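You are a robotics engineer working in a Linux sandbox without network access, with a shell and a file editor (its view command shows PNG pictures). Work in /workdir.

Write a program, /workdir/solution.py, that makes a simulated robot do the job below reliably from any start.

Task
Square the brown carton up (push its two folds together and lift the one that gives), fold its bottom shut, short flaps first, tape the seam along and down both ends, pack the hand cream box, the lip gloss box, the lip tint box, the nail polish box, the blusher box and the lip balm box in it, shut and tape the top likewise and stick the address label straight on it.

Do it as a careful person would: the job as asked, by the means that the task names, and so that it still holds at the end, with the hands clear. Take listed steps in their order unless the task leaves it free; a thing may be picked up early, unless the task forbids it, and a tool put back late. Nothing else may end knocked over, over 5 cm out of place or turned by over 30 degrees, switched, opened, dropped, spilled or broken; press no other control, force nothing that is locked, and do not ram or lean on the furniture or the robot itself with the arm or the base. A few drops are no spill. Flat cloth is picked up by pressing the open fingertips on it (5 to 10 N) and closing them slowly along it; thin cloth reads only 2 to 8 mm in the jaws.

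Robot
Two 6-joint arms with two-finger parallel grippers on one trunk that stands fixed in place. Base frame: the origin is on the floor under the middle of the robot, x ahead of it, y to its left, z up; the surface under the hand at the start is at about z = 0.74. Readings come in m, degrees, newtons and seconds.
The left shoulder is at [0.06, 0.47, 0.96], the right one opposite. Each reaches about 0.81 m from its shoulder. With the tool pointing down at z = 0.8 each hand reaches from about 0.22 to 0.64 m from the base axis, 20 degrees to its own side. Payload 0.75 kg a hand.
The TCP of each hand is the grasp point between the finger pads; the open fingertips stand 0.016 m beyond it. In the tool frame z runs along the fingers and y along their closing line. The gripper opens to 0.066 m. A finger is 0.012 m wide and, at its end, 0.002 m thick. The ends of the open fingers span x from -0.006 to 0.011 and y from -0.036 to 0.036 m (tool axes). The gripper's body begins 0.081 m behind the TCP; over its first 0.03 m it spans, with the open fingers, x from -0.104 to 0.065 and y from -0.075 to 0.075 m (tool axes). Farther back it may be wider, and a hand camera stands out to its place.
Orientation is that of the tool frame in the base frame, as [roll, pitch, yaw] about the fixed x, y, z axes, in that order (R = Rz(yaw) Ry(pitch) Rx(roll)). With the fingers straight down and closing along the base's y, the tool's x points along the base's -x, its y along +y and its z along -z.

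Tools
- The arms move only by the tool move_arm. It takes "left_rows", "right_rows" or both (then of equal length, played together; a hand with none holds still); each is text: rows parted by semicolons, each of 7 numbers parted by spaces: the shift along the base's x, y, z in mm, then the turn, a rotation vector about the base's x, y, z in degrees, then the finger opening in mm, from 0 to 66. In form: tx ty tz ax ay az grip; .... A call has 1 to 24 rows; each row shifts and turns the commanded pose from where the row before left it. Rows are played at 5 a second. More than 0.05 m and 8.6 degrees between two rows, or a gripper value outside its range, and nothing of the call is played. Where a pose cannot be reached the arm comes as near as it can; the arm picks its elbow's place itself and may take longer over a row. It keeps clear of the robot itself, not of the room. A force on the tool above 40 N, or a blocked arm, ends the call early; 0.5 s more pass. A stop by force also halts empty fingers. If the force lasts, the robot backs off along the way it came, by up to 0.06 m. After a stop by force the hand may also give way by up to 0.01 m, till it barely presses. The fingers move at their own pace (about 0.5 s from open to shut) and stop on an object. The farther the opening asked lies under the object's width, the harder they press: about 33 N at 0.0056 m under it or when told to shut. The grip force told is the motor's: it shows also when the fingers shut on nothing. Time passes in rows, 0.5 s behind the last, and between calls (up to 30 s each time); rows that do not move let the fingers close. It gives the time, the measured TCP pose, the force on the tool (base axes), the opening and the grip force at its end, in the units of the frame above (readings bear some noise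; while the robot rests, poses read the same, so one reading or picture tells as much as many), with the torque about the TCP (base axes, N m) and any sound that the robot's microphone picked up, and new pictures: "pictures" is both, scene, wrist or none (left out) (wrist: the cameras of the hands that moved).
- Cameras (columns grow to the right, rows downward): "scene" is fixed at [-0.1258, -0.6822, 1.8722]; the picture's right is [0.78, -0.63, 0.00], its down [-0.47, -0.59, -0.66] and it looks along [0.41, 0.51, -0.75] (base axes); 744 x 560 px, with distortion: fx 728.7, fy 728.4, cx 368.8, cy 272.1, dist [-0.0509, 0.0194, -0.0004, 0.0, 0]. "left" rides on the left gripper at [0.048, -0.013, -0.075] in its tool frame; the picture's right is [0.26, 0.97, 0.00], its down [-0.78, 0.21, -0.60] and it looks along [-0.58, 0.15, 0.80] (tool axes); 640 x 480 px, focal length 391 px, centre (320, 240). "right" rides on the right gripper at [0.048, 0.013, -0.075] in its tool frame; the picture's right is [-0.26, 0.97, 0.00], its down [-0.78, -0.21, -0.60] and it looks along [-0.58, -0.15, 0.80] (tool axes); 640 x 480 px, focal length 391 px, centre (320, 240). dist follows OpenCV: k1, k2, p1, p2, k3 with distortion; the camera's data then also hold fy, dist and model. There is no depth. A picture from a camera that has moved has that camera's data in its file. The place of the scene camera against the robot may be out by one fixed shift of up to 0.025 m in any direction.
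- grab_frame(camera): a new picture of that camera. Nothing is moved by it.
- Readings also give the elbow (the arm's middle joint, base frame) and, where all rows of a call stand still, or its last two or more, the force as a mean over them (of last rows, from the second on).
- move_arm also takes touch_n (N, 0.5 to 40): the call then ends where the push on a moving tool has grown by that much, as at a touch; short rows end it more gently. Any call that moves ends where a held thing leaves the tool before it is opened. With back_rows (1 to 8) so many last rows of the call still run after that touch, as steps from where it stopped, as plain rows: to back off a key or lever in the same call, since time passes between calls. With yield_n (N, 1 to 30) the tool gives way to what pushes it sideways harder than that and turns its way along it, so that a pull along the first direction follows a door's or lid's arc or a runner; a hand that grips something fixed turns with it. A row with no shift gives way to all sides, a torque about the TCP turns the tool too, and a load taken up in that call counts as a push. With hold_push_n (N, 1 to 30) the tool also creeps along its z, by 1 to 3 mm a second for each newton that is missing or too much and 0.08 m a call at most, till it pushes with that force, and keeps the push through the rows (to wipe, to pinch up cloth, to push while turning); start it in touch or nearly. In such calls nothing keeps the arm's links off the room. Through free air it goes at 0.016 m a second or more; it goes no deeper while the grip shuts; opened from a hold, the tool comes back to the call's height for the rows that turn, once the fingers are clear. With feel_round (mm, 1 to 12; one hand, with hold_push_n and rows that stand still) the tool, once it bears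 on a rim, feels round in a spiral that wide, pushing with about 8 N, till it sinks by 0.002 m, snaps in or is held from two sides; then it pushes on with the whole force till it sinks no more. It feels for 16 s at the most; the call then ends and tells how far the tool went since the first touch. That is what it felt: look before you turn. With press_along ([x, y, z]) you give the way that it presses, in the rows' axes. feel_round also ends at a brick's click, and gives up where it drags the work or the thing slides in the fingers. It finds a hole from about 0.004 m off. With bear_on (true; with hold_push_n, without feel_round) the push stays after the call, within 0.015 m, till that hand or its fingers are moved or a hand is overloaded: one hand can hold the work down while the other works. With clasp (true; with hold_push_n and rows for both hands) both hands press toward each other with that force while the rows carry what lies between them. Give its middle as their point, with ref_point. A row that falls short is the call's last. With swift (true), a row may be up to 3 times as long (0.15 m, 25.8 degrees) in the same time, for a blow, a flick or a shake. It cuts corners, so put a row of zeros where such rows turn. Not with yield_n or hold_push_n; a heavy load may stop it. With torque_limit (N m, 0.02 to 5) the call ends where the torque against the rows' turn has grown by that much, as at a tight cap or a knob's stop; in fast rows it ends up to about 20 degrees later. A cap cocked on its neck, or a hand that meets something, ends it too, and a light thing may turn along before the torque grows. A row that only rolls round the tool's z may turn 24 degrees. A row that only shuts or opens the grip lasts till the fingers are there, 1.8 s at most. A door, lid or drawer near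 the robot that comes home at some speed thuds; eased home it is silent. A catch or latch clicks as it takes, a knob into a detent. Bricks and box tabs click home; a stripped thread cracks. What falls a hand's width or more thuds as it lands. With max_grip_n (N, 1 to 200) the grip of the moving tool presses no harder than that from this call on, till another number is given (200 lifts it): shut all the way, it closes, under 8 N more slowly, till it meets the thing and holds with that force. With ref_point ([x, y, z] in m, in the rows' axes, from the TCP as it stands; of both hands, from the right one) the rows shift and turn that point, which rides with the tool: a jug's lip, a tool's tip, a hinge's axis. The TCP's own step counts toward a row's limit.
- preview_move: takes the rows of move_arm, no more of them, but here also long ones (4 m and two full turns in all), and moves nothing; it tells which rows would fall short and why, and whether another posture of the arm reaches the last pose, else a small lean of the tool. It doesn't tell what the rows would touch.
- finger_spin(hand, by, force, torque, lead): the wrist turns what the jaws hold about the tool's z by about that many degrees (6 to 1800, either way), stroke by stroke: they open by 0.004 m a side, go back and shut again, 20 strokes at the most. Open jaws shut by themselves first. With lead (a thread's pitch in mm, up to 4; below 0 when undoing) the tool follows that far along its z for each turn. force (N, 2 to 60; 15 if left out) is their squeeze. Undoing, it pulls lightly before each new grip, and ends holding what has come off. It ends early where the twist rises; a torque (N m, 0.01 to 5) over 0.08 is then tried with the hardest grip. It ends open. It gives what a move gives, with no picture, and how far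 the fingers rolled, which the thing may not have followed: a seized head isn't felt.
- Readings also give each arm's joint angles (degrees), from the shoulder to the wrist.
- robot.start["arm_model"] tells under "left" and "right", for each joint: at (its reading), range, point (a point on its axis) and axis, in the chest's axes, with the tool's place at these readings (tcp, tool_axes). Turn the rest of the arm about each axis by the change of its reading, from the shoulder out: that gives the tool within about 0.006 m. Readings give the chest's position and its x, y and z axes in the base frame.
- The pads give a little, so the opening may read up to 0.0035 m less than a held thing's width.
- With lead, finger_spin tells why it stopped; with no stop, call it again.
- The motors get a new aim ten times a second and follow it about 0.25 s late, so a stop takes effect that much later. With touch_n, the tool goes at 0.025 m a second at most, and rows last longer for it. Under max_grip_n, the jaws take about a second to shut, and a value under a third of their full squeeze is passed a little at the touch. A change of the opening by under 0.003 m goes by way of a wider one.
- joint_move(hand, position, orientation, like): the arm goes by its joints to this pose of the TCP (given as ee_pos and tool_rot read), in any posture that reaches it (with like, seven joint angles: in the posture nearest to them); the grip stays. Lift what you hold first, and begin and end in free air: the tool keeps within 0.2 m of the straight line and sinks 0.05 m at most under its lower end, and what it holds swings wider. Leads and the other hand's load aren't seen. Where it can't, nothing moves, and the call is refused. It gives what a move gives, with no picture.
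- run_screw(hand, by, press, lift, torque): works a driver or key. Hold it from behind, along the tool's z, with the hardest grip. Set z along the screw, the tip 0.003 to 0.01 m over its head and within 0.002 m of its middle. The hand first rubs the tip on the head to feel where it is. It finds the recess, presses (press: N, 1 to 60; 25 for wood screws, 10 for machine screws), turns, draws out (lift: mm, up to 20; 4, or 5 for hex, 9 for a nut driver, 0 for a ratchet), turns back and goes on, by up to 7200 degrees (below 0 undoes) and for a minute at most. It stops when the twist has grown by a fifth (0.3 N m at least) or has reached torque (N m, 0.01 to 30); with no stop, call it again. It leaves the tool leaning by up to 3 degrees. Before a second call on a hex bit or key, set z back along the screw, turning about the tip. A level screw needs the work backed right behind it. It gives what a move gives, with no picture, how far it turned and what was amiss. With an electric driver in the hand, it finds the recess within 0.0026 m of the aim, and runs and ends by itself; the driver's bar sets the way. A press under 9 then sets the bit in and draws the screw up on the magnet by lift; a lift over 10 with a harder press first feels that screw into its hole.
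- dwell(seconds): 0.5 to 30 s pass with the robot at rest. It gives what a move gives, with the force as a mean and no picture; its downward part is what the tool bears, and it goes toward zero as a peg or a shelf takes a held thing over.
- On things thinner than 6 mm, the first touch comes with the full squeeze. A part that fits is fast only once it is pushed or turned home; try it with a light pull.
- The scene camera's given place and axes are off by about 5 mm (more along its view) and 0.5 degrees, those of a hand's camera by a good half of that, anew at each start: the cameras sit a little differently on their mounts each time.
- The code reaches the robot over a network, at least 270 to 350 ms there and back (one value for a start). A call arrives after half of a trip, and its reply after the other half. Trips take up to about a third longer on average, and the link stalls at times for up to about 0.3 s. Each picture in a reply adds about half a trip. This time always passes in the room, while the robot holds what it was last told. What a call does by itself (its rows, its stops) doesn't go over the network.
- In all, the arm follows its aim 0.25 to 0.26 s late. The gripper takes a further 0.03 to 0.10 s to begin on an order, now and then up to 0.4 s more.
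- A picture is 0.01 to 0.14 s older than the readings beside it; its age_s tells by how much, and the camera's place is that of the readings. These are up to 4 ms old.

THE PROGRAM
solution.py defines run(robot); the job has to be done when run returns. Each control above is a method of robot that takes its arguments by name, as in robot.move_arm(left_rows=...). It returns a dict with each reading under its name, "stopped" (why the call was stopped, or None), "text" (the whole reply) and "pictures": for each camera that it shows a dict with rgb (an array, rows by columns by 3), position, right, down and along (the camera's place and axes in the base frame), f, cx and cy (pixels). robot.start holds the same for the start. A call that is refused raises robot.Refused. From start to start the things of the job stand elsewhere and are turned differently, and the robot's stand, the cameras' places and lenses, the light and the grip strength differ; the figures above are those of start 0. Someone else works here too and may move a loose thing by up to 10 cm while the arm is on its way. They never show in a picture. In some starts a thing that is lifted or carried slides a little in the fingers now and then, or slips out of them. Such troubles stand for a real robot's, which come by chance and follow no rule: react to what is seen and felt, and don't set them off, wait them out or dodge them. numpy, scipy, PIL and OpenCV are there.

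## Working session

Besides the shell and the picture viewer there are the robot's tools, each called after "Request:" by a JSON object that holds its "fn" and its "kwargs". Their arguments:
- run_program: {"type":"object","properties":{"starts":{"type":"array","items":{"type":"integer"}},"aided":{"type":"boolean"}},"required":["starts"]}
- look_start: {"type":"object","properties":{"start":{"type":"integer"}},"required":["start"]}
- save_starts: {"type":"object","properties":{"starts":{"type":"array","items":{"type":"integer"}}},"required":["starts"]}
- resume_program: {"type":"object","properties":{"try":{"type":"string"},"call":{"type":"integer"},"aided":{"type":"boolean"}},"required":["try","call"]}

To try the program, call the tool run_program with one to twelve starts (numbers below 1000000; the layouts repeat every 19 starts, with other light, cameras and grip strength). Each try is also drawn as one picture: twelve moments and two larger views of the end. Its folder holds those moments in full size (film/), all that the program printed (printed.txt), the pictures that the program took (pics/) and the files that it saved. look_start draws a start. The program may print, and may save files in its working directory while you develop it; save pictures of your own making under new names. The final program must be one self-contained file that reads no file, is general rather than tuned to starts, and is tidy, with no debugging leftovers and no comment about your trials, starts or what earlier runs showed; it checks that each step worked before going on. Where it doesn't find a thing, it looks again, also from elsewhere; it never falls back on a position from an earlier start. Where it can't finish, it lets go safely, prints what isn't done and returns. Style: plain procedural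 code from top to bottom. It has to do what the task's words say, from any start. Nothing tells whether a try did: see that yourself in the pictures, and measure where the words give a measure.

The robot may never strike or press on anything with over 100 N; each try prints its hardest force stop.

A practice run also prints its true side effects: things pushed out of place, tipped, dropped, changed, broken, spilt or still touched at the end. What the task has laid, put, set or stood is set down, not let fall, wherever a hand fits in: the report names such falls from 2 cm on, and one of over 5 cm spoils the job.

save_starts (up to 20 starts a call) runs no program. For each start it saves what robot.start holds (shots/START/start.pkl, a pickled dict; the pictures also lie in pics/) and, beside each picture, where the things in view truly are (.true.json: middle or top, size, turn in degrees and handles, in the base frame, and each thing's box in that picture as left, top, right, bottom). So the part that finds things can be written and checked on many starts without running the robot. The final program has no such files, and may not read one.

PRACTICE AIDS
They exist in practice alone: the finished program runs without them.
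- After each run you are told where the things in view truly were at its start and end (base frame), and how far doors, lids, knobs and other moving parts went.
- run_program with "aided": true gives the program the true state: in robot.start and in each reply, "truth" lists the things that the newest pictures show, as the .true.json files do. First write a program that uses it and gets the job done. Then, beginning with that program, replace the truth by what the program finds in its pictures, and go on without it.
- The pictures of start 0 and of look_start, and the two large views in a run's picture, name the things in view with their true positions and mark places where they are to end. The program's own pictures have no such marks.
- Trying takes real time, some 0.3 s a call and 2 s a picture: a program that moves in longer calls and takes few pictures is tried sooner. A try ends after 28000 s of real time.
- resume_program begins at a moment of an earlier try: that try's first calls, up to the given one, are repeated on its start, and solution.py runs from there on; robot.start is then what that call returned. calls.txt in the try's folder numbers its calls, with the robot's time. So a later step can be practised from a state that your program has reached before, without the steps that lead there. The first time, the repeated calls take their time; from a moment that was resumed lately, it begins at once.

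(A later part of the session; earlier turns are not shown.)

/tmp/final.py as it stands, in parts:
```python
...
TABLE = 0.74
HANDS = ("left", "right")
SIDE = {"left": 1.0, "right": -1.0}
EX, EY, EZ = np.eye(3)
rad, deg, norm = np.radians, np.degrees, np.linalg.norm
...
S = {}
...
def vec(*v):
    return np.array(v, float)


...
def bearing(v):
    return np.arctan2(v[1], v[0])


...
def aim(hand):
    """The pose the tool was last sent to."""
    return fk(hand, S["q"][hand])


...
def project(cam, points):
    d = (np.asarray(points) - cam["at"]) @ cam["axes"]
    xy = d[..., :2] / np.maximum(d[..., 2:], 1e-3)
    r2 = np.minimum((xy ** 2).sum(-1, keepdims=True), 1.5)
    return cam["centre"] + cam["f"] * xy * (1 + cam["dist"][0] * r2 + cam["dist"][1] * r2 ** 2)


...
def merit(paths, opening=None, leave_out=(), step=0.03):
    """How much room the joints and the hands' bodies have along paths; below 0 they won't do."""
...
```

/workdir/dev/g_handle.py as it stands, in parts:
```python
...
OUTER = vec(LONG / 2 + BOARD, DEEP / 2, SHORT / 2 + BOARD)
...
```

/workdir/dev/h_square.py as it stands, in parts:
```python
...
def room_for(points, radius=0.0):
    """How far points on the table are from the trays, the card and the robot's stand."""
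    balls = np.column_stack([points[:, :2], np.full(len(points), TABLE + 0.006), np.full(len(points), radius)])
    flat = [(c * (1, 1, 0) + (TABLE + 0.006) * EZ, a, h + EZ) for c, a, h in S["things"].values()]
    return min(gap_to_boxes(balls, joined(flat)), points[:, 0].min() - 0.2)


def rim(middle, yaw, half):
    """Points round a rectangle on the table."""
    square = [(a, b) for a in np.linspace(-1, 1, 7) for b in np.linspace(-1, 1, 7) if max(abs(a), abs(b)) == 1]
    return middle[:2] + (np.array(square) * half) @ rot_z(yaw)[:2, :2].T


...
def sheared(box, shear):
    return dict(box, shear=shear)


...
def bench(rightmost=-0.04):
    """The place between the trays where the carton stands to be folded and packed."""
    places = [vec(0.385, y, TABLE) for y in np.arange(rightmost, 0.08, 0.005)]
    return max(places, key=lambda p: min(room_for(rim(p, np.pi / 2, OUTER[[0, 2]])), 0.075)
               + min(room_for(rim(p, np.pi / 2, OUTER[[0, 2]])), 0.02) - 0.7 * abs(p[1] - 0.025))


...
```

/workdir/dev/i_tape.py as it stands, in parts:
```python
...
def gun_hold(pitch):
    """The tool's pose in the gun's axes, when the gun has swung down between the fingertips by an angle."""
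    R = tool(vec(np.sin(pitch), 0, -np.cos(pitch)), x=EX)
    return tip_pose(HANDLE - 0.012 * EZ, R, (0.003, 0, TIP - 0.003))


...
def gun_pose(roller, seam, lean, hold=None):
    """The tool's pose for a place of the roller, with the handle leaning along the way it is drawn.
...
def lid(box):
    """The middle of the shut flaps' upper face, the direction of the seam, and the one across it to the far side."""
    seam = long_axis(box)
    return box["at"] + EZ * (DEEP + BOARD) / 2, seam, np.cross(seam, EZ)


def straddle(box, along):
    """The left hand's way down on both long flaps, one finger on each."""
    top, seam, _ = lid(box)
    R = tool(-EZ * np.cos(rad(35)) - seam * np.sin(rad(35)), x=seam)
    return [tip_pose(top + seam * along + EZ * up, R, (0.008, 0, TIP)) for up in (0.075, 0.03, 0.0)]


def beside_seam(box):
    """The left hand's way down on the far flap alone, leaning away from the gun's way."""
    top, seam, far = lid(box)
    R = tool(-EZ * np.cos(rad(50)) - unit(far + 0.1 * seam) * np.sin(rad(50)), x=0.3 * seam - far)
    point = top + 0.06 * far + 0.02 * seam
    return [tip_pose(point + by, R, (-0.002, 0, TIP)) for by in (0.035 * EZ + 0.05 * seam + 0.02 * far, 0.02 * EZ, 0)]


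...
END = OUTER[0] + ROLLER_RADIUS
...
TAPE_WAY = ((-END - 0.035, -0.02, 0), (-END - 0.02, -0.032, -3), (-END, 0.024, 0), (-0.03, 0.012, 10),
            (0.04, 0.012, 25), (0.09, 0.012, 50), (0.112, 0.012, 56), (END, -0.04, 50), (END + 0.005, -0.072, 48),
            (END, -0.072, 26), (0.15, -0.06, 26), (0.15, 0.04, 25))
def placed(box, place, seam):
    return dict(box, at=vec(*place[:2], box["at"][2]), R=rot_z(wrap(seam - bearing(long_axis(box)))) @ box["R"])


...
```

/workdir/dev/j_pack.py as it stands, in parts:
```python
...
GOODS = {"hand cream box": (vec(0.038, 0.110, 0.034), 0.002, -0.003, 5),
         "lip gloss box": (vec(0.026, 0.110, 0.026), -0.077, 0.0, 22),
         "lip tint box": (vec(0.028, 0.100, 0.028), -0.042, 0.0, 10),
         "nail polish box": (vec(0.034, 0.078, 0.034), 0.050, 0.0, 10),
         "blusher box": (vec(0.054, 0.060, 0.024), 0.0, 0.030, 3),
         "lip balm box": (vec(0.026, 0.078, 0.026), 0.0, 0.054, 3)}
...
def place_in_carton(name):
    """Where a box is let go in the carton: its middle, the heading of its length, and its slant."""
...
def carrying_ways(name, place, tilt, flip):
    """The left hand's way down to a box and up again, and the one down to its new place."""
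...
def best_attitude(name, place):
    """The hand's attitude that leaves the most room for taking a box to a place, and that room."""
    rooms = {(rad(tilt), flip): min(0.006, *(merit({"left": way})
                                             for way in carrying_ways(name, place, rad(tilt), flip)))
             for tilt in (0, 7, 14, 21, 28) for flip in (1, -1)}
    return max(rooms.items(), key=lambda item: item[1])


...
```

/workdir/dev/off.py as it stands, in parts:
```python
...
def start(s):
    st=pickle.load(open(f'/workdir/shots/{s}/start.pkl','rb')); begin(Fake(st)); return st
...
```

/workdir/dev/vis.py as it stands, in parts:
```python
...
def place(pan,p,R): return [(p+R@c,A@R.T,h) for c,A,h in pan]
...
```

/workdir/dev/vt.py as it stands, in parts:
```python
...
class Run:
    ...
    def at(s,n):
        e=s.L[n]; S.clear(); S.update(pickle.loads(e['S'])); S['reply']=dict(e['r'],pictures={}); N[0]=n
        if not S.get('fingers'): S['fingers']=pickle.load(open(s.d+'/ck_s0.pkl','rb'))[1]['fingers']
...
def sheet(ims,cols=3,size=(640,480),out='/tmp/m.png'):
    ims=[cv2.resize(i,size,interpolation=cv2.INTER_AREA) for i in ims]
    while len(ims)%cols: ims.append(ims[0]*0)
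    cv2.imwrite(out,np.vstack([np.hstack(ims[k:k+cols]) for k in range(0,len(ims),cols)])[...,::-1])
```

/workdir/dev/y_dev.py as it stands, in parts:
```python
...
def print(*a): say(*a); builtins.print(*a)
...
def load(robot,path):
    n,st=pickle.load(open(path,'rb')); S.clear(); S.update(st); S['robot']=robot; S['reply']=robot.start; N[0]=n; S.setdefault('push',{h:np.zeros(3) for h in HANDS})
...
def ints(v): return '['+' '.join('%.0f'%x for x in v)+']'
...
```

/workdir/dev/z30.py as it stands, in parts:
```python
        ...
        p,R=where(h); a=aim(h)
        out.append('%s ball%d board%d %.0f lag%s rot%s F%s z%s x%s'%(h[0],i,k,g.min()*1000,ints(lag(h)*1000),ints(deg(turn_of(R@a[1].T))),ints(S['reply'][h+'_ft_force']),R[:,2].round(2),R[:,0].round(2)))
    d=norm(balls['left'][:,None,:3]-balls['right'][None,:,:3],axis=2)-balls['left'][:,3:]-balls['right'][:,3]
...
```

View /workdir/runs/060_start77/film.png

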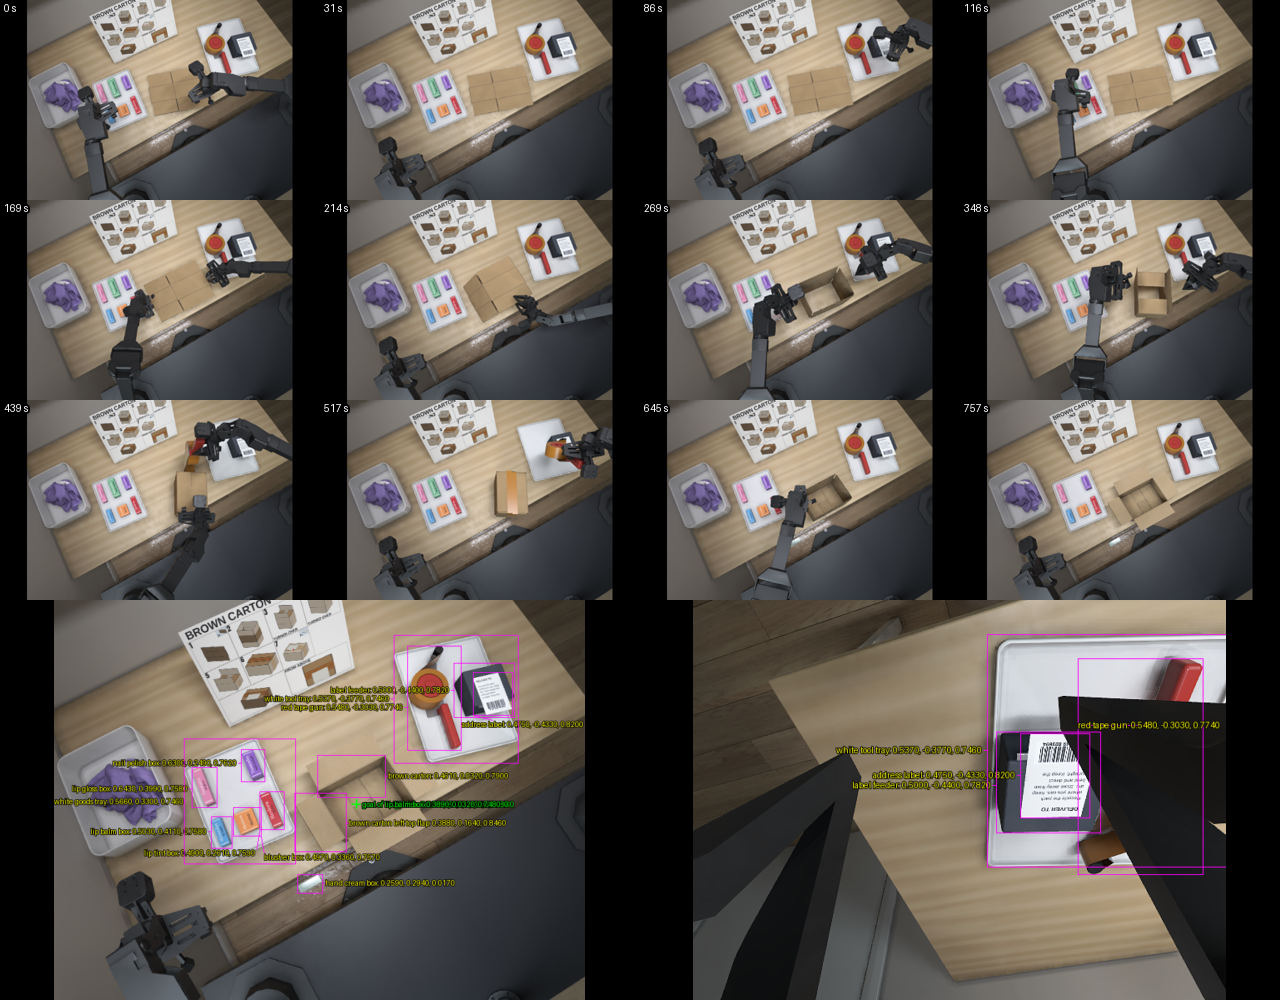

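```bash
cd /workdir/dev; cat vt.py | head -40; ls /workdir/shots | tr '\n' ' '; sed -n 1,200p mock.py | head -120
```

```text
"""offline vision tests: from vt import *"""
import pickle,json,time,sys,glob,os
for f in sorted(glob.glob("/workdir/dev/[a-m]_*.py"))+['/workdir/dev/y_dev.py']: exec(open(f).read())
import builtins; print=builtins.print
say=print
FM={}
def masks(start):
    if start not in FM:
        for d in sorted(glob.glob('/workdir/runs/*_start%d'%start))[::-1]:
            if not os.path.exists(d+'/log.pkl'): continue
            L=[e for e in pickle.load(open(d+'/log.pkl','rb')) if e['n']<15]
            P={h:[f for e in L for f in ['%s/p%03d_%s.png'%(d,e['n'],h)] if h in e['pics']] for h in HANDS}
            if min(map(len,P.values()))>=3:
                FM[start]={h:finger_mask([{'light':np.log(cv2.GaussianBlur(cv2.imread(f).astype(np.float32),(0,0),0.9)+2).mean(2)} for f in P[h]]) for h in HANDS}; break
    return FM[start]
class Run:
    def __init__(s,run):
        s.d=glob.glob('/workdir/runs/%s'%run)[0]; s.L={e['n']:e for e in pickle.load(open(s.d+'/log.pkl','rb'))}; s.start=int(run.split('start')[1])
    def at(s,n):
        e=s.L[n]; S.clear(); S.update(pickle.loads(e['S'])); S['reply']=dict(e['r'],pictures={}); N[0]=n
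        if not S.get('fingers'): S['fingers']=pickle.load(open(s.d+'/ck_s0.pkl','rb'))[1]['fingers']
    def shot(s,n,c=None):
        e=s.L[n]; c=c or [k for k in e['pics'] if k!='scene'][0]
        r={}
        for k in sorted(s.L):
            if k<=n: r.update(s.L[k]['r'])
        return shot_of(c,dict(r,pictures={c:dict(e['pics'][c],rgb=cv2.imread('%s/p%03d_%s.png'%(s.d,n,c))[...,::-1].copy())}))
    def pics(s): return [(n,c) for n in sorted(s.L) for c in s.L[n]['pics'] if c!='scene']
def draw(shot,shape,col=(0,255,0),im=None):
    im=shot['rgb'].copy() if im is None else im; P,_,B=shape; cam=shot['camera']
    for u in project(cam,P[in_sight(shot,cam,P,B)]): cv2.circle(im,(int(round(u[0]*4)),int(round(u[1]*4))),4,col,-1,8,2)
    return im
def edges_im(shot):
    edge_field(shot,2); return np.repeat(np.clip(255*norm(shot['edges'][0],axis=2),0,255).astype(np.uint8)[...,None],3,2)
def sheet(ims,cols=3,size=(640,480),out='/tmp/m.png'):
    ims=[cv2.resize(i,size,interpolation=cv2.INTER_AREA) for i in ims]
    while len(ims)%cols: ims.append(ims[0]*0)
    cv2.imwrite(out,np.vstack([np.hstack(ims[k:k+cols]) for k in range(0,len(ims),cols)])[...,::-1])
0 1 10 11 12 13 14 15 16 17 18 2 3 4 5 6 7 8 9 """kinematic mock: python3 mock.py <start> [ckpt.pkl]  runs ../solution.py in /tmp/mock"""
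import sys,os,pickle,json,numpy as np,runpy,shutil
from scipy.spatial.transform import Rotation as Rot
D=os.environ.get('MD','/tmp/mock'); os.makedirs(D,exist_ok=True); os.chdir(D)
if os.path.exists('out.txt'): os.remove('out.txt')
G={}; exec(compile(open('/workdir/solution.py').read(),'/workdir/solution.py','exec'),G)
import glob
RES=G.get('RESUME') if len(sys.argv)<2 else None
if RES:
    d=glob.glob('/workdir/runs/%s'%RES[0])[0]; sys.argv.append(str(int(d.split('start')[-1])%19))
st=pickle.load(open(f'/workdir/shots/{sys.argv[1]}/start.pkl','rb'))
class Refused(Exception): pass
class Mock:
    Refused=Refused
    def __init__(s):
        s.start=st; s.cmd={h:G['read_pose'](h,st) for h in G['HANDS']}; s.q={h:G['read_joints'](h,st) for h in G['HANDS']}; s.t=0; s.w={h:0.066 for h in s.q}
        s.truth=json.load(open(f'/workdir/shots/{sys.argv[1]}/pics/000_scene.true.json'))['things']; s.trace=[]
    def rep(s,pics=()):
        r={'stopped':None,'text':'','time_s':round(s.t,1),'truth':s.truth,'pictures':{c:st['pictures'][c] for c in pics}}
        for h in s.q:
            q=s.q[h]+G['sag'](h,s.q[h])-G['FRICTION']*G['S']['drag'][h]-G['give'](h,G['S']['q'][h],G['S']['push'][h]); p,R=G['fk'](h,q)
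            r[h+'_ee_pos']=list(p); r[h+'_tool_rot']=list(Rot.from_matrix(R).as_euler('xyz',degrees=True)); r[h+'_joint angles']=list(np.insert(np.degrees(q*G['JOINT_SIGN'][h]),2,0))
            r[h+'_width']=s.w[h]; r[h+'_ft_force']=[0,0,0]; r[h+'_torque']=[0,0,0]; r[h+'_grip_force']=0
        return r
    def move_arm(s,pictures=None,**a):
        hs=[h for h in s.q if h+'_rows' in a]; rows={h:[np.array(x.split(),float) for x in a[h+'_rows'].split(';')] for h in hs}
        assert len({len(v) for v in rows.values()})==1 and len(rows[hs[0]])<=24
        for k in range(len(rows[hs[0]])):
            for h in hs:
                v=rows[h][k]; assert 0<=v[6]<=66.001
                p,R=s.cmd[h]; s.cmd[h]=(p+v[:3]/1000,Rot.from_rotvec(v[3:6],degrees=True).as_matrix()@R); s.w[h]=v[6]/1000
                q=G['ik'](h,*s.cmd[h],slack=0.15)
                if q is None: G['say']('MOCK unreachable',h,s.cmd[h][0])
                else: s.q[h]=q
            s.t+=0.2; s.trace.append((G['N'][0]+1,dict(s.q),dict(s.w)))
        s.t+=0.9
        return s.rep({None:(),'scene':('scene',),'wrist':hs,'both':hs+['scene']}[pictures])
    def joint_move(s,hand,position,orientation,like):
        s.cmd[hand]=(np.array(position),Rot.from_euler('xyz',orientation,degrees=True).as_matrix()); s.q[hand]=G['solve'](hand,*s.cmd[hand]); s.t+=2.5
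        return s.rep()
    def grab_frame(s,camera): return {'text':'','stopped':None,'pictures':{camera:st['pictures'][camera]},'truth':s.truth}
    def dwell(s,seconds): s.t+=seconds; return s.rep()
m=Mock(); G['MOCK']=True
if RES:
    if isinstance(RES[1],str): ck=pickle.load(open(d+'/ck_%s.pkl'%RES[1],'rb'))[1]
    else:
        e=[e for e in pickle.load(open(d+'/log.pkl','rb')) if e['n']==RES[1]][0]; ck=pickle.loads(e['S']); m.truth=e['r'].get('truth') or m.truth
    m.w=dict(ck['grip']); m.cmd=dict(ck['command']); m.q={h:G['solve'](h,*m.cmd[h]) for h in m.q}; m.t=1
    G['S'].update(ck); m.start=m.rep()
else:
    t=[t for t in m.truth if t['name']=='brown carton']
    if t: pl=np.array([*t[0]['centre'][:2],np.radians(t[0]['yaw'])])
    else:
        t=[t for t in m.truth if t['name']=='brown carton inside'][0]; a=np.radians(t['yaw']); c=t.get('centre') or t['top']; pl=np.array([c[0]-0.042*np.sin(a),c[1]+0.042*np.cos(a),a])
    G['calibrate']=lambda shots,place:({h:(np.zeros(6),np.zeros(6)) for h in G['HANDS']},pl,[99]*9)
    G['search_flat']=lambda *a:(pl,100)
exec(open('/workdir/dev/mock_stubs.txt').read(),G); G['LAYOUT']=json.load(open('/workdir/dev/all_things.json'))[sys.argv[1]]
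G['run'](m); pickle.dump(m.trace,open('trace.pkl','wb'))
print(''.join(l for l in open('out.txt') if not l.startswith(('   T',' #','CKPT','    cpu','=== ','SEEN','PUT','off')) or l.startswith('CKPT end')))

gaps={}
for n,q,w in m.trace[::2]:
    G['S']['held']={h:np.zeros((0,4)) for h in q}; g=G['gap_between'](*(G['balls_of'](h,q[h],w[h]) for h in q)); gaps[n]=min(gaps.get(n,1),g)
ck={l.split()[1]:int(l.split()[3]) for l in open('out.txt') if l.startswith('CKPT')}
if 's6' in ck and 's5' in ck: print('packgap %.3f'%min(g for n,g in gaps.items() if ck['s6']-62<n<ck['s6']),'cpu',[l.split()[1] for l in open('out.txt') if l.startswith('    cpu')])
```

```bash
cd /workdir/dev; cat > z40.py <<'EOF'
exec(open("vt.py").read())
import pickle
def ld(p):
    n,st=pickle.load(open(p,'rb')); S.clear(); S.update(st)
ld('/workdir/runs/060_start89/ck_s7.pkl')
def parts(box):
    top, seam, _ = lid(box)
    ground = np.vstack([rim(top, bearing(seam), OUTER[[0, 2]]), rim(top, bearing(seam), (END + 0.018, 0.03))])
    way = [gun_pose(top + seam * along + EZ * up, seam, rad(lean), gun_hold(rad(50))) for along, up, lean in TAPE_WAY]
    return [room_for(ground), (top + OUTER[0] * seam)[0] - 0.27]+[merit(p, leave_out=("carton", "gun"), step=s) for p,s in (({"right": way}, 0.2), ({"left": beside_seam(box)}, 0.03), ({"left": straddle(box, 0.075)}, 0.03))]
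print('now',np.round(parts(S['box']),3))
for seam in (142,146,150,154,158,162):
  print('seam',seam)
  for x in (0.37,0.385,0.40):
    o=[]
    for y in np.arange(-0.018,0.045,0.012):
        r=parts(placed(sheared(S['box'],np.pi/2),vec(x,y,TABLE),rad(seam))); k=int(np.argmin(r)); o.append('%4d%s'%(max(r[k]*1000,-99),'gxRbs'[k]))
    print('  ',x,' '.join(o))
EOF
python3 z40.py
```

```text
now [ 0.028  0.029 -1.     0.042  0.022]
seam 142
   0.37  -99R  -99R  -99R  -99R  -99R  -99R
   0.385  -99R  -99R  -99R  -99R  -99R  -99R
   0.4  -99R  -99R  -99R  -99R  -99R  -99R
seam 146
   0.37  -14g   -2g  -99R  -99R  -99R  -99R
   0.385  -14g   -2g  -99R  -99R  -99R  -99R
   0.4  -14g   -2g  -99R  -99R  -99R  -99R
seam 150
   0.37  -11g    0g   10x   10x  -99R  -99R
   0.385  -11g    0g   12g   17R  -99R  -99R
   0.4  -11g    0g   12g   19R    1R  -99R
seam 154
   0.37   -7g    4g    7x    7x    7x    7x
   0.385   -7g    4g   16g   22x   22x   20R
   0.4   -7g    4g   16g   25R   17R    8R
seam 158
   0.37   -2g    4x    4x    4x    4x    4x
   0.385   -2g    9g   19x   19x   16R    5R
   0.4   -3g    8g   17R    9R  -99R  -99R
seam 162
   0.37    2x    2x    2x    2x    2x    1R
   0.385    2g   14g   14R    4R  -99R  -99R
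   0.4    1g    5R  -99R  -99R  -99R  -99R
```

```bash
cd /workdir/dev; cat > z41.py <<'EOF'
exec(open("vt.py").read())
ims=[]
for k in range(19):
    st=pickle.load(open('/workdir/shots/%d/start.pkl'%k,'rb')); p=st['pictures']['scene']
    cam=dict(at=np.array(p['position']),axes=np.column_stack([p[a] for a in('right','down','along')]),f=vec(p['f'],p.get('fy',p['f'])),centre=vec(p['cx'],p['cy']),dist=np.array(p.get('dist',np.zeros(5))))
    x,y=np.meshgrid(np.arange(0.75,0.1,-0.0035),np.arange(0.7,-0.55,-0.0035),indexing='ij')
    px=project(cam,np.stack([x,y,0*x+TABLE],-1)).astype(np.float32)
    im=cv2.remap(np.ascontiguousarray(p['rgb']),px[...,0],px[...,1],cv2.INTER_LINEAR)
    for xx,c in((0.2,(255,0,0)),(0.3,(0,255,0))): im[int((0.75-xx)/0.0035),::3]=c
    for yy in(0,0.3): im[::4,int((0.7-yy)/0.0035)]=(0,255,255)
    cv2.putText(im,str(k),(5,20),0,0.7,(255,255,0),2); ims.append(im)
sheet(ims,4,ims[0].shape[1::-1])
EOF
python3 z41.py; cd /workdir/runs; sed -n '/STEP 7/,/STEP 8/p' 060_start89/out.txt | grep '#34[3-9]\|#35[0-4]' | cut -c1-80; for s in 79 80 82 83 84 86 87 91 93 94; do echo $s $(sed -n '/STEP 7/,/STEP 8/p' 060_start$s/out.txt | grep 'SEEN.*shut_upper' | sed 's/.*90 90 90 90 /[/' | tr '\n' ' '); done
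```

```text
   #345 bend_pair l[2 -0 2] r[1 2 3]
   #346 bend_pair l[-3 -3 -4] r[-1 0 1]
   #347 bend_pair l[-9 -10 -1] r[1 2 5]
   #348 bend_pair l[-10 -8 -5] r[3 0 3]
   #349 bend_pair l[-6 -6 -4] r[1 -2 1]
   #350 bend_pair l[12 14 -3] r[1 -1 5]
   #351 bend_pair l[5 6 -3] r[-1 -1 -3]
   #352 bend_pair l[8 8 0] r[-1 0 -0]
   #354 bend_pair l[-2 -1 -6] r[-1 -1 -2]
79 [-72 87 -72 84] [-9 87 15 84] [-9 87 15 84] [3 87 27 84] [3 87 27 90] [36 87 42 90]
80 [-72 87 -72 81] [39 87 39 81]
82 [-42 90 -3 90] [-6 90 27 90] [-6 87 27 87] [33 87 54 87] [33 87 54 87] [51 87 54 87]
83 [-69 87 -75 84] [42 87 36 84] [42 87 36 87] [39 87 39 87]
84 [-72 87 -72 84] [42 87 39 84]
86 [-72 87 -72 81] [39 87 39 81]
87 [-72 87 -75 81] [15 87 39 81] [15 87 39 90] [39 87 39 90]
91 [-72 90 -75 81] [6 90 36 81] [6 87 36 87] [39 87 39 87]
93 [-72 87 -72 81] [21 87 39 81] [21 87 39 87] [39 87 39 87]
94 [-72 87 -72 84] [27 87 39 84] [27 87 39 87] [39 87 39 87]
```

View /tmp/m.png

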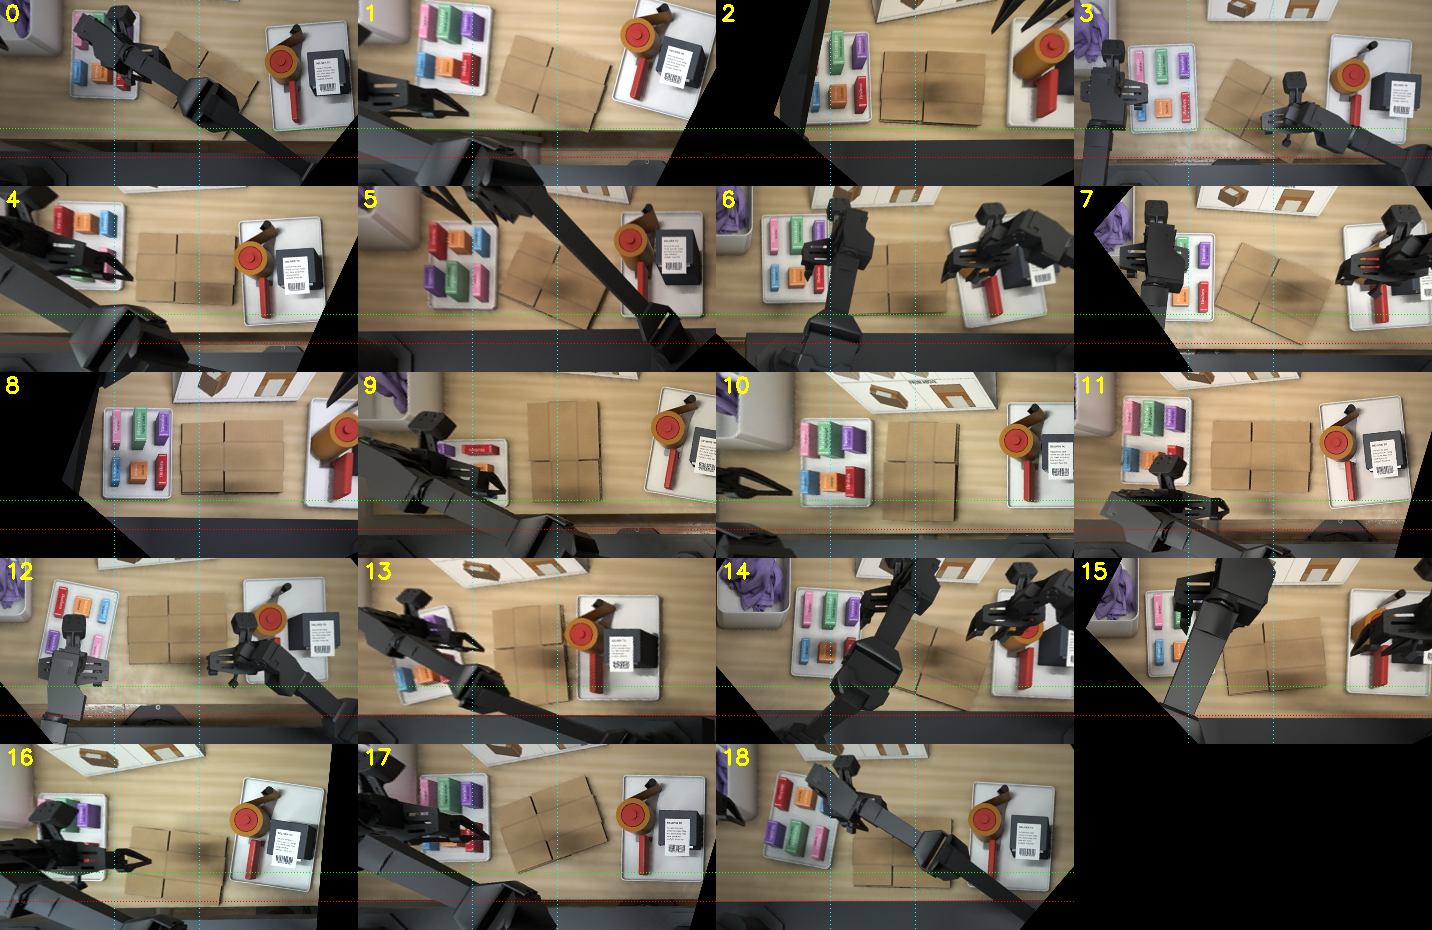

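```bash
cd /workdir/runs; grep -n -B7 -A6 'stopped' 060_start82/out.txt | cut -c1-190 | head -48; for s in 79 80 83 84 87 89 91 93; do echo $s $(sed -n '/STEP 7/,/STEP 8/p' 060_start$s/out.txt | grep -A9 'best bend_pair' | sed -n '12,21p' | sed 's/   #[0-9]* bend_pair//' | tr '\n' ' '); done
```

```text
282-   #261 set_down l[0 -0 -1] w 0.0343
283-PUT lip gloss box None
284-   #263 check_good lip tint box 0.72 ('[399 352]', '271', None)
285-   #264 pick_up l[7 2 3] w 0.0501
286-   #266 pick_up l[-1 2 -3] w 0.0263
287-   fit 0.45 reach 0.02 box [259 171 790] X-87 Yz90 sh88 [90 90 90 90 -30 -69 -12 -69]
288-   #269 set_down l[1 0 -1] w 0.0263
289:[270] stopped in row 9 (left hand): the force on the tool passed its limit at 43 N (the readings are from after the stop); the commanded pose is now the measured one
290-   #270 set_down l[0 0 0] w 0.0263
291-   #272 set_down l[2 -2 7] w 0.0355
292-PUT lip tint box None
293-   #274 check_good nail polish box 0.58 ('[537 355]', '271', None)
294-   #275 pick_up l[-1 -0 0] w 0.056
295-   #277 pick_up l[-4 1 -8] w 0.0333
--
337-taping place [0.385 0.006 0.74 ] 150 room 0.015 now -1.000
338-   best clasp 8 0.020
339-   best clasp 6 0.023
340-   #321 clasp l[-1 1 -0] r[1 -2 -1]
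341-   #322 clasp l[-1 1 -0] r[2 -2 -1]
342-   #323 clasp l[-1 3 -0] r[-1 -1 0]
343-   #324 clasp l[-2 3 -1] r[3 -4 -0]
344:[325] stopped in row 5 (left hand): the force on the tool passed its limit at 40 N (the readings are from after the stop); the commanded pose is now the measured one
345-   #325 clasp l[0 0 0] r[0 0 0]
346-   #326 clasp l[-4 7 1] r[3 -5 -0]
347-   #327 clasp l[3 -3 5] r[1 3 10]
348-   fit 0.56 reach 0.04 box [379 -9 790] X-34 Yz90 sh88 [90 90 90 90 -42 90 -3 90]
349-SEEN #328 place_for_taping box [379 -9 790] X-34 Yz90 sh88 [90 90 90 90 -42 90 -3 90]
350-   best clasp 0 0.021
79 best bend_pair 0 0.011 l[1 -0 2] r[0 -1 -0] l[-2 -2 -4] r[1 -1 -2] l[-8 -10 0] r[2 1 3] l[-11 -8 -4] r[1 0 2] l[-8 -6 -1] r[-0 -0 -0] l[12 12 -2] r[1 -0 5] l[9 10 -4] r[-2 -2 -3] l[-2 3 -7] r[-2 2 1] l[-1 0 -6] r[-1 -1 -4]
80 best bend_pair 0 0.013 l[3 -0 0] r[1 -0 3] l[-2 -2 -5] r[0 0 -0] l[-7 -9 -1] r[2 2 5] l[-10 -11 -2] r[0 2 3] l[-6 -6 1] r[-1 0 0] l[-6 -7 1] r[-1 0 1] l[-3 -2 0] r[-2 -1 -2] l[-5 -5 1] r[-1 1 2] l[-1 1 -6] r[-1 -0 -3]
83 best bend_pair 0 0.009 l[2 2 2] r[-1 -0 1] l[-2 1 -5] r[2 -1 -0] l[-11 -11 -4] r[1 1 4] l[-13 -8 -4] r[1 1 4] l[-6 -3 0] r[0 -2 -1] l[-6 -5 1] r[-2 -3 -1] l[-3 -2 2] r[-3 -2 -2] l[-5 -6 2] r[-2 -0 2] l[-2 -1 -8] r[-1 0 -4]
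84 best bend_pair 0 0.008 l[1 1 2] r[-1 -1 0] l[-4 -3 -4] r[1 1 1] l[-11 -10 0] r[2 2 4] l[-16 -11 -4] r[2 1 3] l[-9 -5 1] r[1 -2 1] l[-9 -7 1] r[2 -1 1] l[-6 -2 -0] r[0 -2 -2] l[-7 -4 2] r[-0 -2 1] l[-2 -1 1] r[-0 1 -1]
87 best bend_pair 0 0.014 l[1 -0 2] r[-0 0 -0] l[-2 -1 -4] r[0 0 -1] l[-6 -8 1] r[0 2 3] l[-10 -8 -4] r[-1 3 2] l[-6 -4 1] r[-2 -0 -2] l[15 14 -1] r[-2 -1 2] l[11 11 -2] r[-3 -1 -5] l[9 6 8] r[-3 0 1] l[1 1 -5] r[-1 1 -4]
89 best bend_pair 0 0.010 l[2 -0 2] r[1 2 3] l[-3 -3 -4] r[-1 0 1] l[-9 -10 -1] r[1 2 5] l[-10 -8 -5] r[3 0 3] l[-6 -6 -4] r[1 -2 1] l[12 14 -3] r[1 -1 5] l[5 6 -3] r[-1 -1 -3] l[8 8 0] r[-1 0 -0] l[-2 -1 -6] r[-1 -1 -2]
91 best bend_pair 0 0.022 l[1 0 1] r[0 -0 0] l[-2 -0 -5] r[0 0 -1] l[-7 -8 -1] r[1 1 3] l[-11 -8 -4] r[1 1 3] l[-7 -4 -2] r[1 -2 0] l[15 15 -5] r[1 -1 5] l[11 10 -3] r[-2 -2 -3] l[6 4 4] r[-1 -0 -2] l[0 0 -6] r[-1 1 -3]
93 best bend_pair 0 0.022 l[1 -0 1] r[-1 1 1] l[-3 -3 -5] r[1 1 0] l[-8 -10 -2] r[2 2 4] l[-10 -8 -5] r[2 2 4] l[-7 -5 -1] r[1 -2 0] l[5 4 -0] r[-1 -2 -0] l[3 2 1] r[-2 -1 -1] l[1 -3 8] r[-2 0 2] l[-0 -1 -6] r[-1 0 -1]
```

```bash
cd /workdir/dev; cat > z42.py <<'EOF'
exec(open("vt.py").read())
def ld(p):
    n,st=pickle.load(open(p,'rb')); S.clear(); S.update(st)
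for k in range(19):
    ld('/tmp/mock%d/ck_s5.pkl'%k); place=bench(-0.025); box=S['box']; o=[]
    for name in GOODS:
        r=[]
        for fl in (-72,0):
            S["box"] = dict(placed(box, place, rad(90)), flaps=rad([90] * 4 + [fl] * 4))
            att,room=best_attitude(name, place_in_carton(name))
            r.append((room,max(merit({"left":carrying_ways(name,place_in_carton(name),rad(t),f)[0]}) for t in (0,7,14,21,28) for f in(1,-1))))
            if room>0: break
        if r[0][0]<0.0: o.append('%s %s %s'%(name,ints(S['goods'][name][0][:2]*1000),ints(np.ravel(r)*1000)))
    print(k,ints(place[:2]*1000),o)
EOF
python3 z42.py
```

```text
0 [385 25] ['hand cream box [606 330] [-6 24 -9 24]', 'lip gloss box [608 405] [-11 16 -13 16]', 'lip tint box [464 259] [-4 -4 -9 54]']
1 [385 25] ['hand cream box [636 324] [-14 6 -14 6]', 'lip gloss box [643 399] [-12 -3 -23 -3]', 'nail polish box [630 249] [-1 25 -9 25]']
2 [385 0] ['lip tint box [380 221] [-8 -8 -9 38]']
3 [385 25] []
4 [385 25] ['lip tint box [615 423] [-11 17 -13 17]']
5 [385 25] ['lip gloss box [398 253] [-12 -12 -11 45]']
6 [385 65] []
7 [385 25] ['lip tint box [371 253] [-10 -10 -9 44]']
8 [385 -25] ['lip tint box [368 155] [-7 -6 -9 -4]', 'nail polish box [508 155] [-2 11 -9 23]']
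9 [385 -15] []
10 [385 -25] ['lip tint box [368 155] [-7 -6 -9 -4]', 'nail polish box [508 155] [-2 11 -9 23]']
11 [385 25] ['lip gloss box [589 460] [-4 28 -13 28]']
12 [385 30] []
13 [385 55] []
14 [385 25] ['lip tint box [388 269] [-1 -1 -9 55]']
15 [385 25] ['lip tint box [424 261] [-6 -6 -9 55]']
16 [385 75] []
17 [385 25] ['lip tint box [410 268] [-1 -1 -9 59]']
18 [385 25] []
```

```bash
cd /workdir/runs; sed -n '/STEP 5/,/STEP 7/p' 060_start82/out.txt | grep -v 'pick_up\|check_good\|clasp l' | cut -c1-130 | sed -n '1,90p'
```

```text
=== STEP 5 turn the carton over
   best clasp 1 0.031
   best clasp 0 0.027
   fit 0.57 reach 0.04 box [416 57 860] X-88 Yz-90 sh88 [90 90 90 90 0 0 0 0]
SEEN #175 turn_over box [416 57 860] X-88 Yz-90 sh88 [90 90 90 90 0 0 0 0]
   best clasp 1 0.027
   best clasp 14 0.013
   fit 0.42 reach 0.04 box [379 54 813] X-89 Yz-0 sh88 [90 90 90 90 0 0 0 0]
   fit 0.42 reach 0.14 box [379 54 813] X-89 Yz-0 sh88 [90 90 90 90 0 0 0 0]
   fit 0.20 reach 0.14 box [415 38 860] X-89 Yz-90 sh88 [90 90 90 90 0 0 0 0]
   fit 0.12 reach 0.14 box [420 -32 790] X-91 Yz90 sh88 [90 90 90 90 0 0 0 0]
SEEN #186 turn_over box [379 54 813] X-89 Yz-0 sh88 [90 90 90 90 0 0 0 0]
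   best stand_up 1 0.022
   #188 stand_up l[1 1 1]
   #190 stand_up l[1 1 -3]
   #191 stand_up l[1 2 0]
   #192 stand_up l[2 2 2]
   #193 stand_up l[3 1 5]
   #195 stand_up l[1 0 -4]
   fit 0.59 reach 0.04 box [389 55 790] X-90 Yz90 sh88 [90 90 90 90 0 0 0 0]
SEEN #196 stand_on_bench box [389 55 790] X-90 Yz90 sh88 [90 90 90 90 0 0 0 0]
CKPT s5 call 196 t 580.0
    cpu 15
=== STEP 6 pack the goods
   best bend_pair 0 0.017
   #200 bend_pair l[1 -1 2] r[1 0 1]
   #201 bend_pair l[0 -2 -3] r[1 0 -4]
   #202 bend_pair l[-1 -4 0] r[-2 4 -2]
   #203 bend_pair l[-2 -6 0] r[-3 6 -1]
   #204 bend_pair l[-2 -6 2] r[-3 7 2]
   #205 bend_pair l[-1 -5 3] r[-2 6 3]
   #207 bend_pair l[1 0 -4] r[-0 -1 -9]
   best bend_pair 30 0.015
   #211 bend_pair l[1 -1 2] r[1 2 1]
   #212 bend_pair l[-2 -1 1] r[4 0 -4]
   #213 bend_pair l[-3 -2 1] r[12 -4 -3]
   #214 bend_pair l[-7 -5 -1] r[6 -3 -2]
   #215 bend_pair l[-1 1 -1] r[-0 -2 -6]
   #216 bend_pair l[-0 -1 3] r[8 -2 1]
   #218 bend_pair l[-0 -1 -8] r[0 -0 -6]
   fit 0.37 reach 0.04 box [396 75 790] X-92 Yz90 sh88 [90 90 90 90 -27 75 -6 -45]
   fit 0.67 reach 0.14 box [397 128 790] X-93 Yz90 sh87 [90 90 90 90 -30 -63 -6 -69]
   fit 0.69 reach 0.04 box [396 129 790] X-93 Yz90 sh88 [90 90 90 90 -30 -63 -6 -69]
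SEEN #220 pack_all box [396 129 790] X-93 Yz90 sh88 [90 90 90 90 -30 -63 -6 -69]
   best bend_pair 3 0.008
   #223 bend_pair l[1 -0 2] r[0 2 3]
   #224 bend_pair l[-1 -0 -0] r[2 1 -6]
   #225 bend_pair l[-1 -0 1] r[-22 8 -10]
   #226 bend_pair l[4 8 -3] r[-14 2 -14]
   #227 bend_pair l[-2 2 -4] r[3 -2 -5]
   #228 bend_pair l[-6 -3 -3] r[14 -1 11]
   #230 bend_pair l[-0 -2 -6] r[2 -0 -7]
   fit 0.24 reach 0.04 box [388 125 790] X-108 Yz90 sh89 [90 90 90 90 21 -69 -48 -9]
   fit 0.66 reach 0.14 box [334 141 790] X-108 Yz90 sh87 [90 90 90 90 -30 -69 -72 -69]
SEEN #231 pack_all box [334 141 790] X-108 Yz90 sh87 [90 90 90 90 -30 -69 -72 -69]
   best bend_pair 11 0.009
   #234 bend_pair l[-0 -1 1] r[1 1 4]
   #235 bend_pair l[-0 -1 -1] r[2 -1 1]
   #236 bend_pair l[4 -1 1] r[-8 6 3]
   #237 bend_pair l[0 -2 1] r[20 -16 -6]
   #238 bend_pair l[-2 -0 -2] r[-1 1 -8]
   fit 0.23 reach 0.04 box [355 184 790] X-93 Yz90 sh86 [90 90 90 90 -66 -69 -72 -69]
   fit 0.66 reach 0.14 box [275 182 790] X-93 Yz90 sh87 [90 90 90 90 -30 -69 12 -69]
   fit 0.67 reach 0.04 box [274 182 790] X-92 Yz90 sh88 [90 90 90 90 -30 -69 -12 -69]
SEEN #240 pack_all box [274 182 790] X-92 Yz90 sh88 [90 90 90 90 -30 -69 -12 -69]
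   fit 0.59 reach 0.02 box [276 184 790] X-92 Yz90 sh88 [90 90 90 90 -30 -69 -12 -69]
   #248 set_down l[-0 -0 -0] w 0.0363
   #249 set_down l[0 -0 0] w 0.0363
   #251 set_down l[-0 -1 -1] w 0.0466
PUT hand cream box None
   fit 0.43 reach 0.02 box [276 185 790] X-92 Yz90 sh88 [90 90 90 90 -30 -69 -12 -69]
   #258 set_down l[-0 1 -1] w 0.0245
   #259 set_down l[1 0 0] w 0.0245
   #261 set_down l[0 -0 -1] w 0.0343
PUT lip gloss box None
   fit 0.45 reach 0.02 box [259 171 790] X-87 Yz90 sh88 [90 90 90 90 -30 -69 -12 -69]
   #269 set_down l[1 0 -1] w 0.0263
[270] stopped in row 9 (left hand): the force on the tool passed its limit at 43 N (the readings are from after the stop); the com
   #270 set_down l[0 0 0] w 0.0263
   #272 set_down l[2 -2 7] w 0.0355
PUT lip tint box None
   fit 0.52 reach 0.02 box [260 169 790] X-87 Yz90 sh88 [90 90 90 90 -30 -69 -12 -69]
   #280 set_down l[-1 -1 -2] w 0.0333
   #281 set_down l[-1 -1 -1] w 0.0333
   #283 set_down l[-1 -1 -2] w 0.0419
PUT nail polish box None
   fit 0.54 reach 0.02 box [260 168 790] X-87 Yz90 sh88 [90 90 90 90 -30 -69 -12 -69]
   #290 set_down l[-1 1 -0] w 0.0519
   #291 set_down l[0 0 0] w 0.0519
   #293 set_down l[-0 -1 1] w 0.0618
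```

View /workdir/runs/060_start82/film.png

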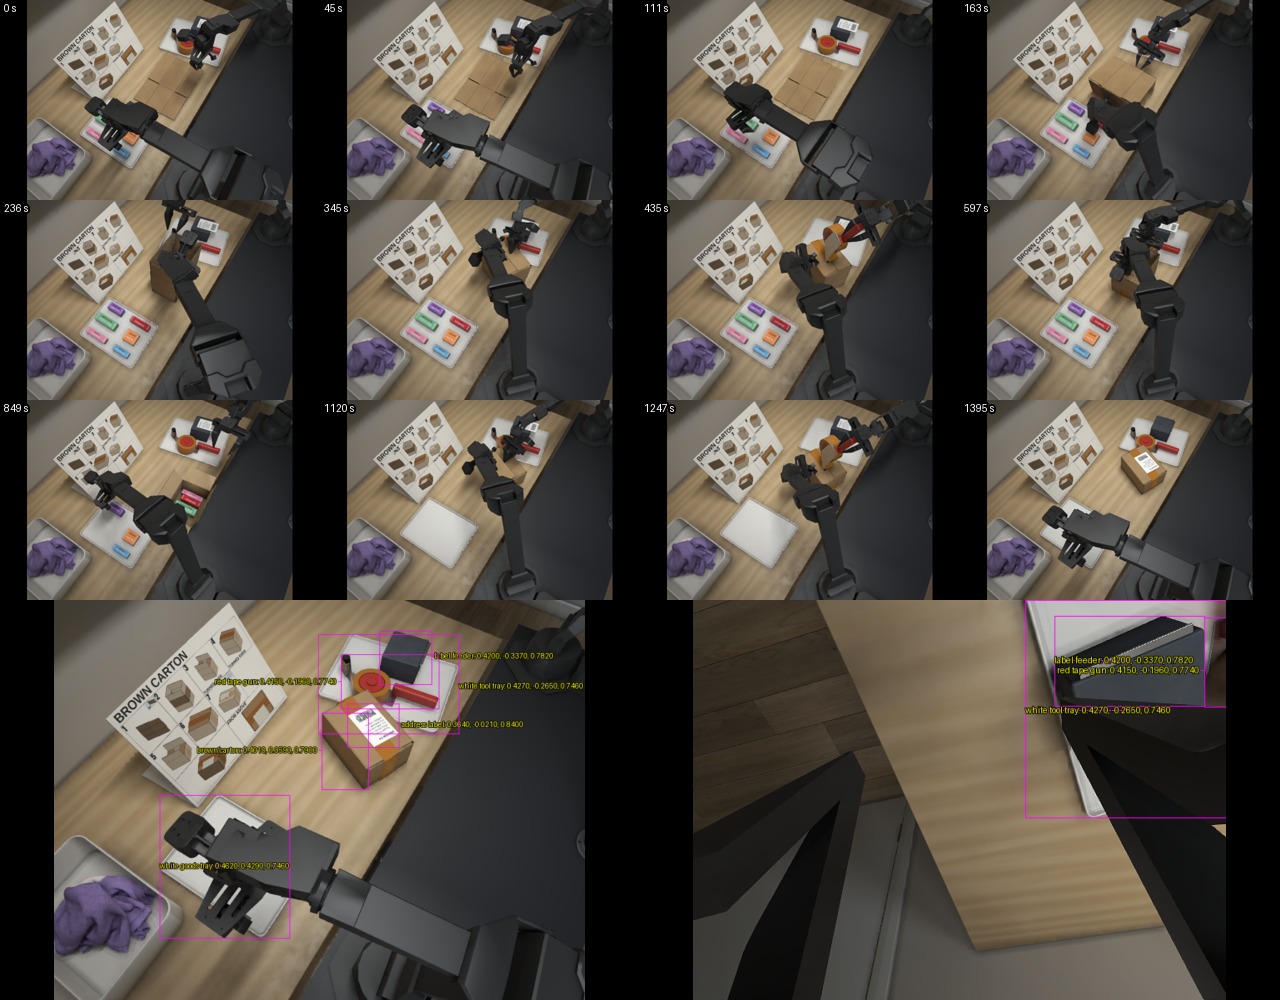

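```bash
cd /workdir/dev; cat > z43.py <<'EOF'
exec(open("vt.py").read())
import re
for d in sorted(glob.glob('/workdir/runs/060_*'))+sorted(glob.glob('/workdir/runs/059_start5*'))+['/workdir/runs/059_start62','/workdir/runs/059_start72']:
    t=open(d+'/out.txt').read(); 
    if 'STEP 6' not in t: continue
    R=Run(d.split('/')[-1]); t6=t[t.index('STEP 6'):]; t6=t6[:t6.index('STEP 7')] if 'STEP 7' in t6 else t6
    m=list(re.finditer(r'best bend_pair (\d+) \S+\n\s+#(\d+)',t6))
    n=int(m[1].group(2)); R.at(n+2); b=S['box']; o=[]
    for h in HANDS:
        p,Rr=aim(h); o.append('%s %s slant %.0f'%(h[0],'far' if p[0]>b['at'][0] else 'near',deg(np.arctan2(-SIDE[h]*Rr[1,2],-Rr[2,2]))))
    seen=re.search(r'SEEN #\d+ pack_all (.*)',t6[m[1].end():]).group(1)
    print(d[-11:],ints(b['at'][:2]*1000),'X%.0f'%deg(bearing(b['R'][:,0])),m[1].group(1),o,'->',seen[4:18],seen[-20:])
print('top long fold')
for d in sorted(glob.glob('/workdir/runs/060_*'))[1:]:
    t=open(d+'/out.txt').read(); R=Run(d.split('/')[-1]); t6=t[t.index('STEP 7'):t.index('STEP 8')]
    m=list(re.finditer(r'best bend_pair (\d+) \S+\n\s+#(\d+)',t6))
    n=int(m[1].group(2)); R.at(n+4); b=S['box']; o=[]; top,seam,far=lid(b)
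    for h in HANDS:
        p,Rr=aim(h); o.append('%s z%s x%s'%(h[0],ints(100*vec(*(Rr[:,2]@v for v in(seam,far,EZ)))),ints(100*vec(*(Rr[:,0]@v for v in(seam,far,EZ))))))
    seen=re.search(r'SEEN #\d+ shut_upper_end (.*)',t6[m[1].end():]).group(1)
    print(d[-2:],ints(b['at'][:2]*1000),'X%.0f'%deg(bearing(b['R'][:,0])),o,'->',seen[4:22],seen[-14:])
EOF
python3 z43.py
```

```text
060_start77 [387 29] X-89 20 ['l far slant 20', 'r near slant 35'] -> [391 33 790] X  90 -72 -72 -75 -72]
060_start79 [387 31] X-90 20 ['l far slant 20', 'r near slant 35'] -> [388 35 790] X  90 -75 -69 -75 -72]
060_start80 [387 26] X-90 20 ['l far slant 24', 'r near slant 35'] -> [390 32 790] X  90 -72 -72 -72 -69]
060_start82 [389 55] X-90 30 ['l far slant 20', 'r near slant 35'] -> [396 129 790]  0 90 -30 -63 -6 -69]
060_start83 [389 24] X-89 20 ['l far slant 24', 'r near slant 35'] -> [391 28 790] X  90 -69 -81 -75 -69]
060_start84 [386 -25] X-90 28 ['l near slant 28', 'r far slant 28'] -> [386 -27 790]   90 -72 -72 -75 -72]
060_start86 [386 -25] X-90 28 ['l near slant 28', 'r far slant 28'] -> [383 -29 790]   90 -72 -72 -72 -72]
060_start87 [387 27] X-90 12 ['l far slant 24', 'r near slant 28'] -> [385 31 790] X  90 -72 -72 -72 -72]
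060_start89 [388 55] X-90 30 ['l far slant 20', 'r near slant 35'] -> [389 59 790] X  90 -72 -69 -69 -69]
060_start91 [388 27] X-90 12 ['l far slant 24', 'r near slant 28'] -> [386 30 790] X  90 -51 -72 -72 -72]
060_start93 [389 25] X-90 12 ['l far slant 24', 'r near slant 28'] -> [387 30 790] X  90 -72 -72 -69 -72]
060_start94 [388 27] X-89 12 ['l far slant 24', 'r near slant 28'] -> [386 31 790] X  90 -72 -78 -72 -72]
059_start57 [387 29] X-90 20 ['l far slant 24', 'r near slant 35'] -> [391 34 790] X  90 -72 -75 -75 -72]
059_start59 [389 -2] X-89 5 ['l near slant 20', 'r far slant 35'] -> [384 -8 790] X  90 -72 -72 -69 -75]
059_start62 [389 23] X-89 20 ['l far slant 24', 'r near slant 35'] -> [391 27 790] X  90 -72 -72 -75 -72]
059_start72 [387 25] X-89 20 ['l far slant 24', 'r near slant 35'] -> [389 32 790] X  90 -69 -60 -66 -75]
top long fold
79 [380 5] X-31 ['l z[-0 -50 -87] x[-0 -87 50]', 'r z[23 49 -84] x[-13 87 47]'] -> [352 -59 790] X-19 0 -9 87 15 84]
80 [379 4] X-30 ['l z[0 -50 -87] x[-0 -87 50]', 'r z[23 49 -84] x[-13 87 47]'] -> [374 -8 790] X-30  0 39 87 39 81]
82 [389 17] X-34 ['l z[-0 -50 -87] x[-0 -87 50]', 'r z[45 45 -77] x[-22 89 39]'] -> [381 8 790] X-34 Y 0 -6 90 27 90]
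83 [379 6] X-32 ['l z[0 -50 -87] x[0 -87 50]', 'r z[23 49 -84] x[-13 87 47]'] -> [369 -5 790] X-27  0 42 87 36 84]
84 [372 -36] X-38 ['l z[0 -50 -87] x[-0 -87 50]', 'r z[45 45 -77] x[-22 89 39]'] -> [369 -45 790] X-38 0 42 87 39 84]
86 [375 -32] X-36 ['l z[-0 -50 -87] x[0 -87 50]', 'r z[45 45 -77] x[-22 89 39]'] -> [375 -38 790] X-38 0 39 87 39 81]
87 [384 5] X-30 ['l z[0 -50 -87] x[-0 -87 50]', 'r z[23 49 -84] x[-13 87 47]'] -> [365 -25 790] X-23 0 15 87 39 81]
89 [370 24] X-36 ['l z[-0 -50 -87] x[-0 -87 50]', 'r z[45 45 -77] x[-22 89 39]'] -> [341 -15 790] X-23 90 0 90 36 84]
91 [374 6] X-32 ['l z[-0 -50 -87] x[-0 -87 50]', 'r z[45 45 -77] x[-22 89 39]'] -> [350 -35 790] X-20 90 6 90 36 81]
93 [374 9] X-32 ['l z[-0 -50 -87] x[0 -87 50]', 'r z[45 45 -77] x[-22 89 39]'] -> [360 -12 790] X-25 0 21 87 39 81]
94 [379 5] X-31 ['l z[-0 -50 -87] x[-0 -87 50]', 'r z[23 49 -84] x[-13 87 47]'] -> [363 -12 790] X-27 0 27 87 39 84]
```

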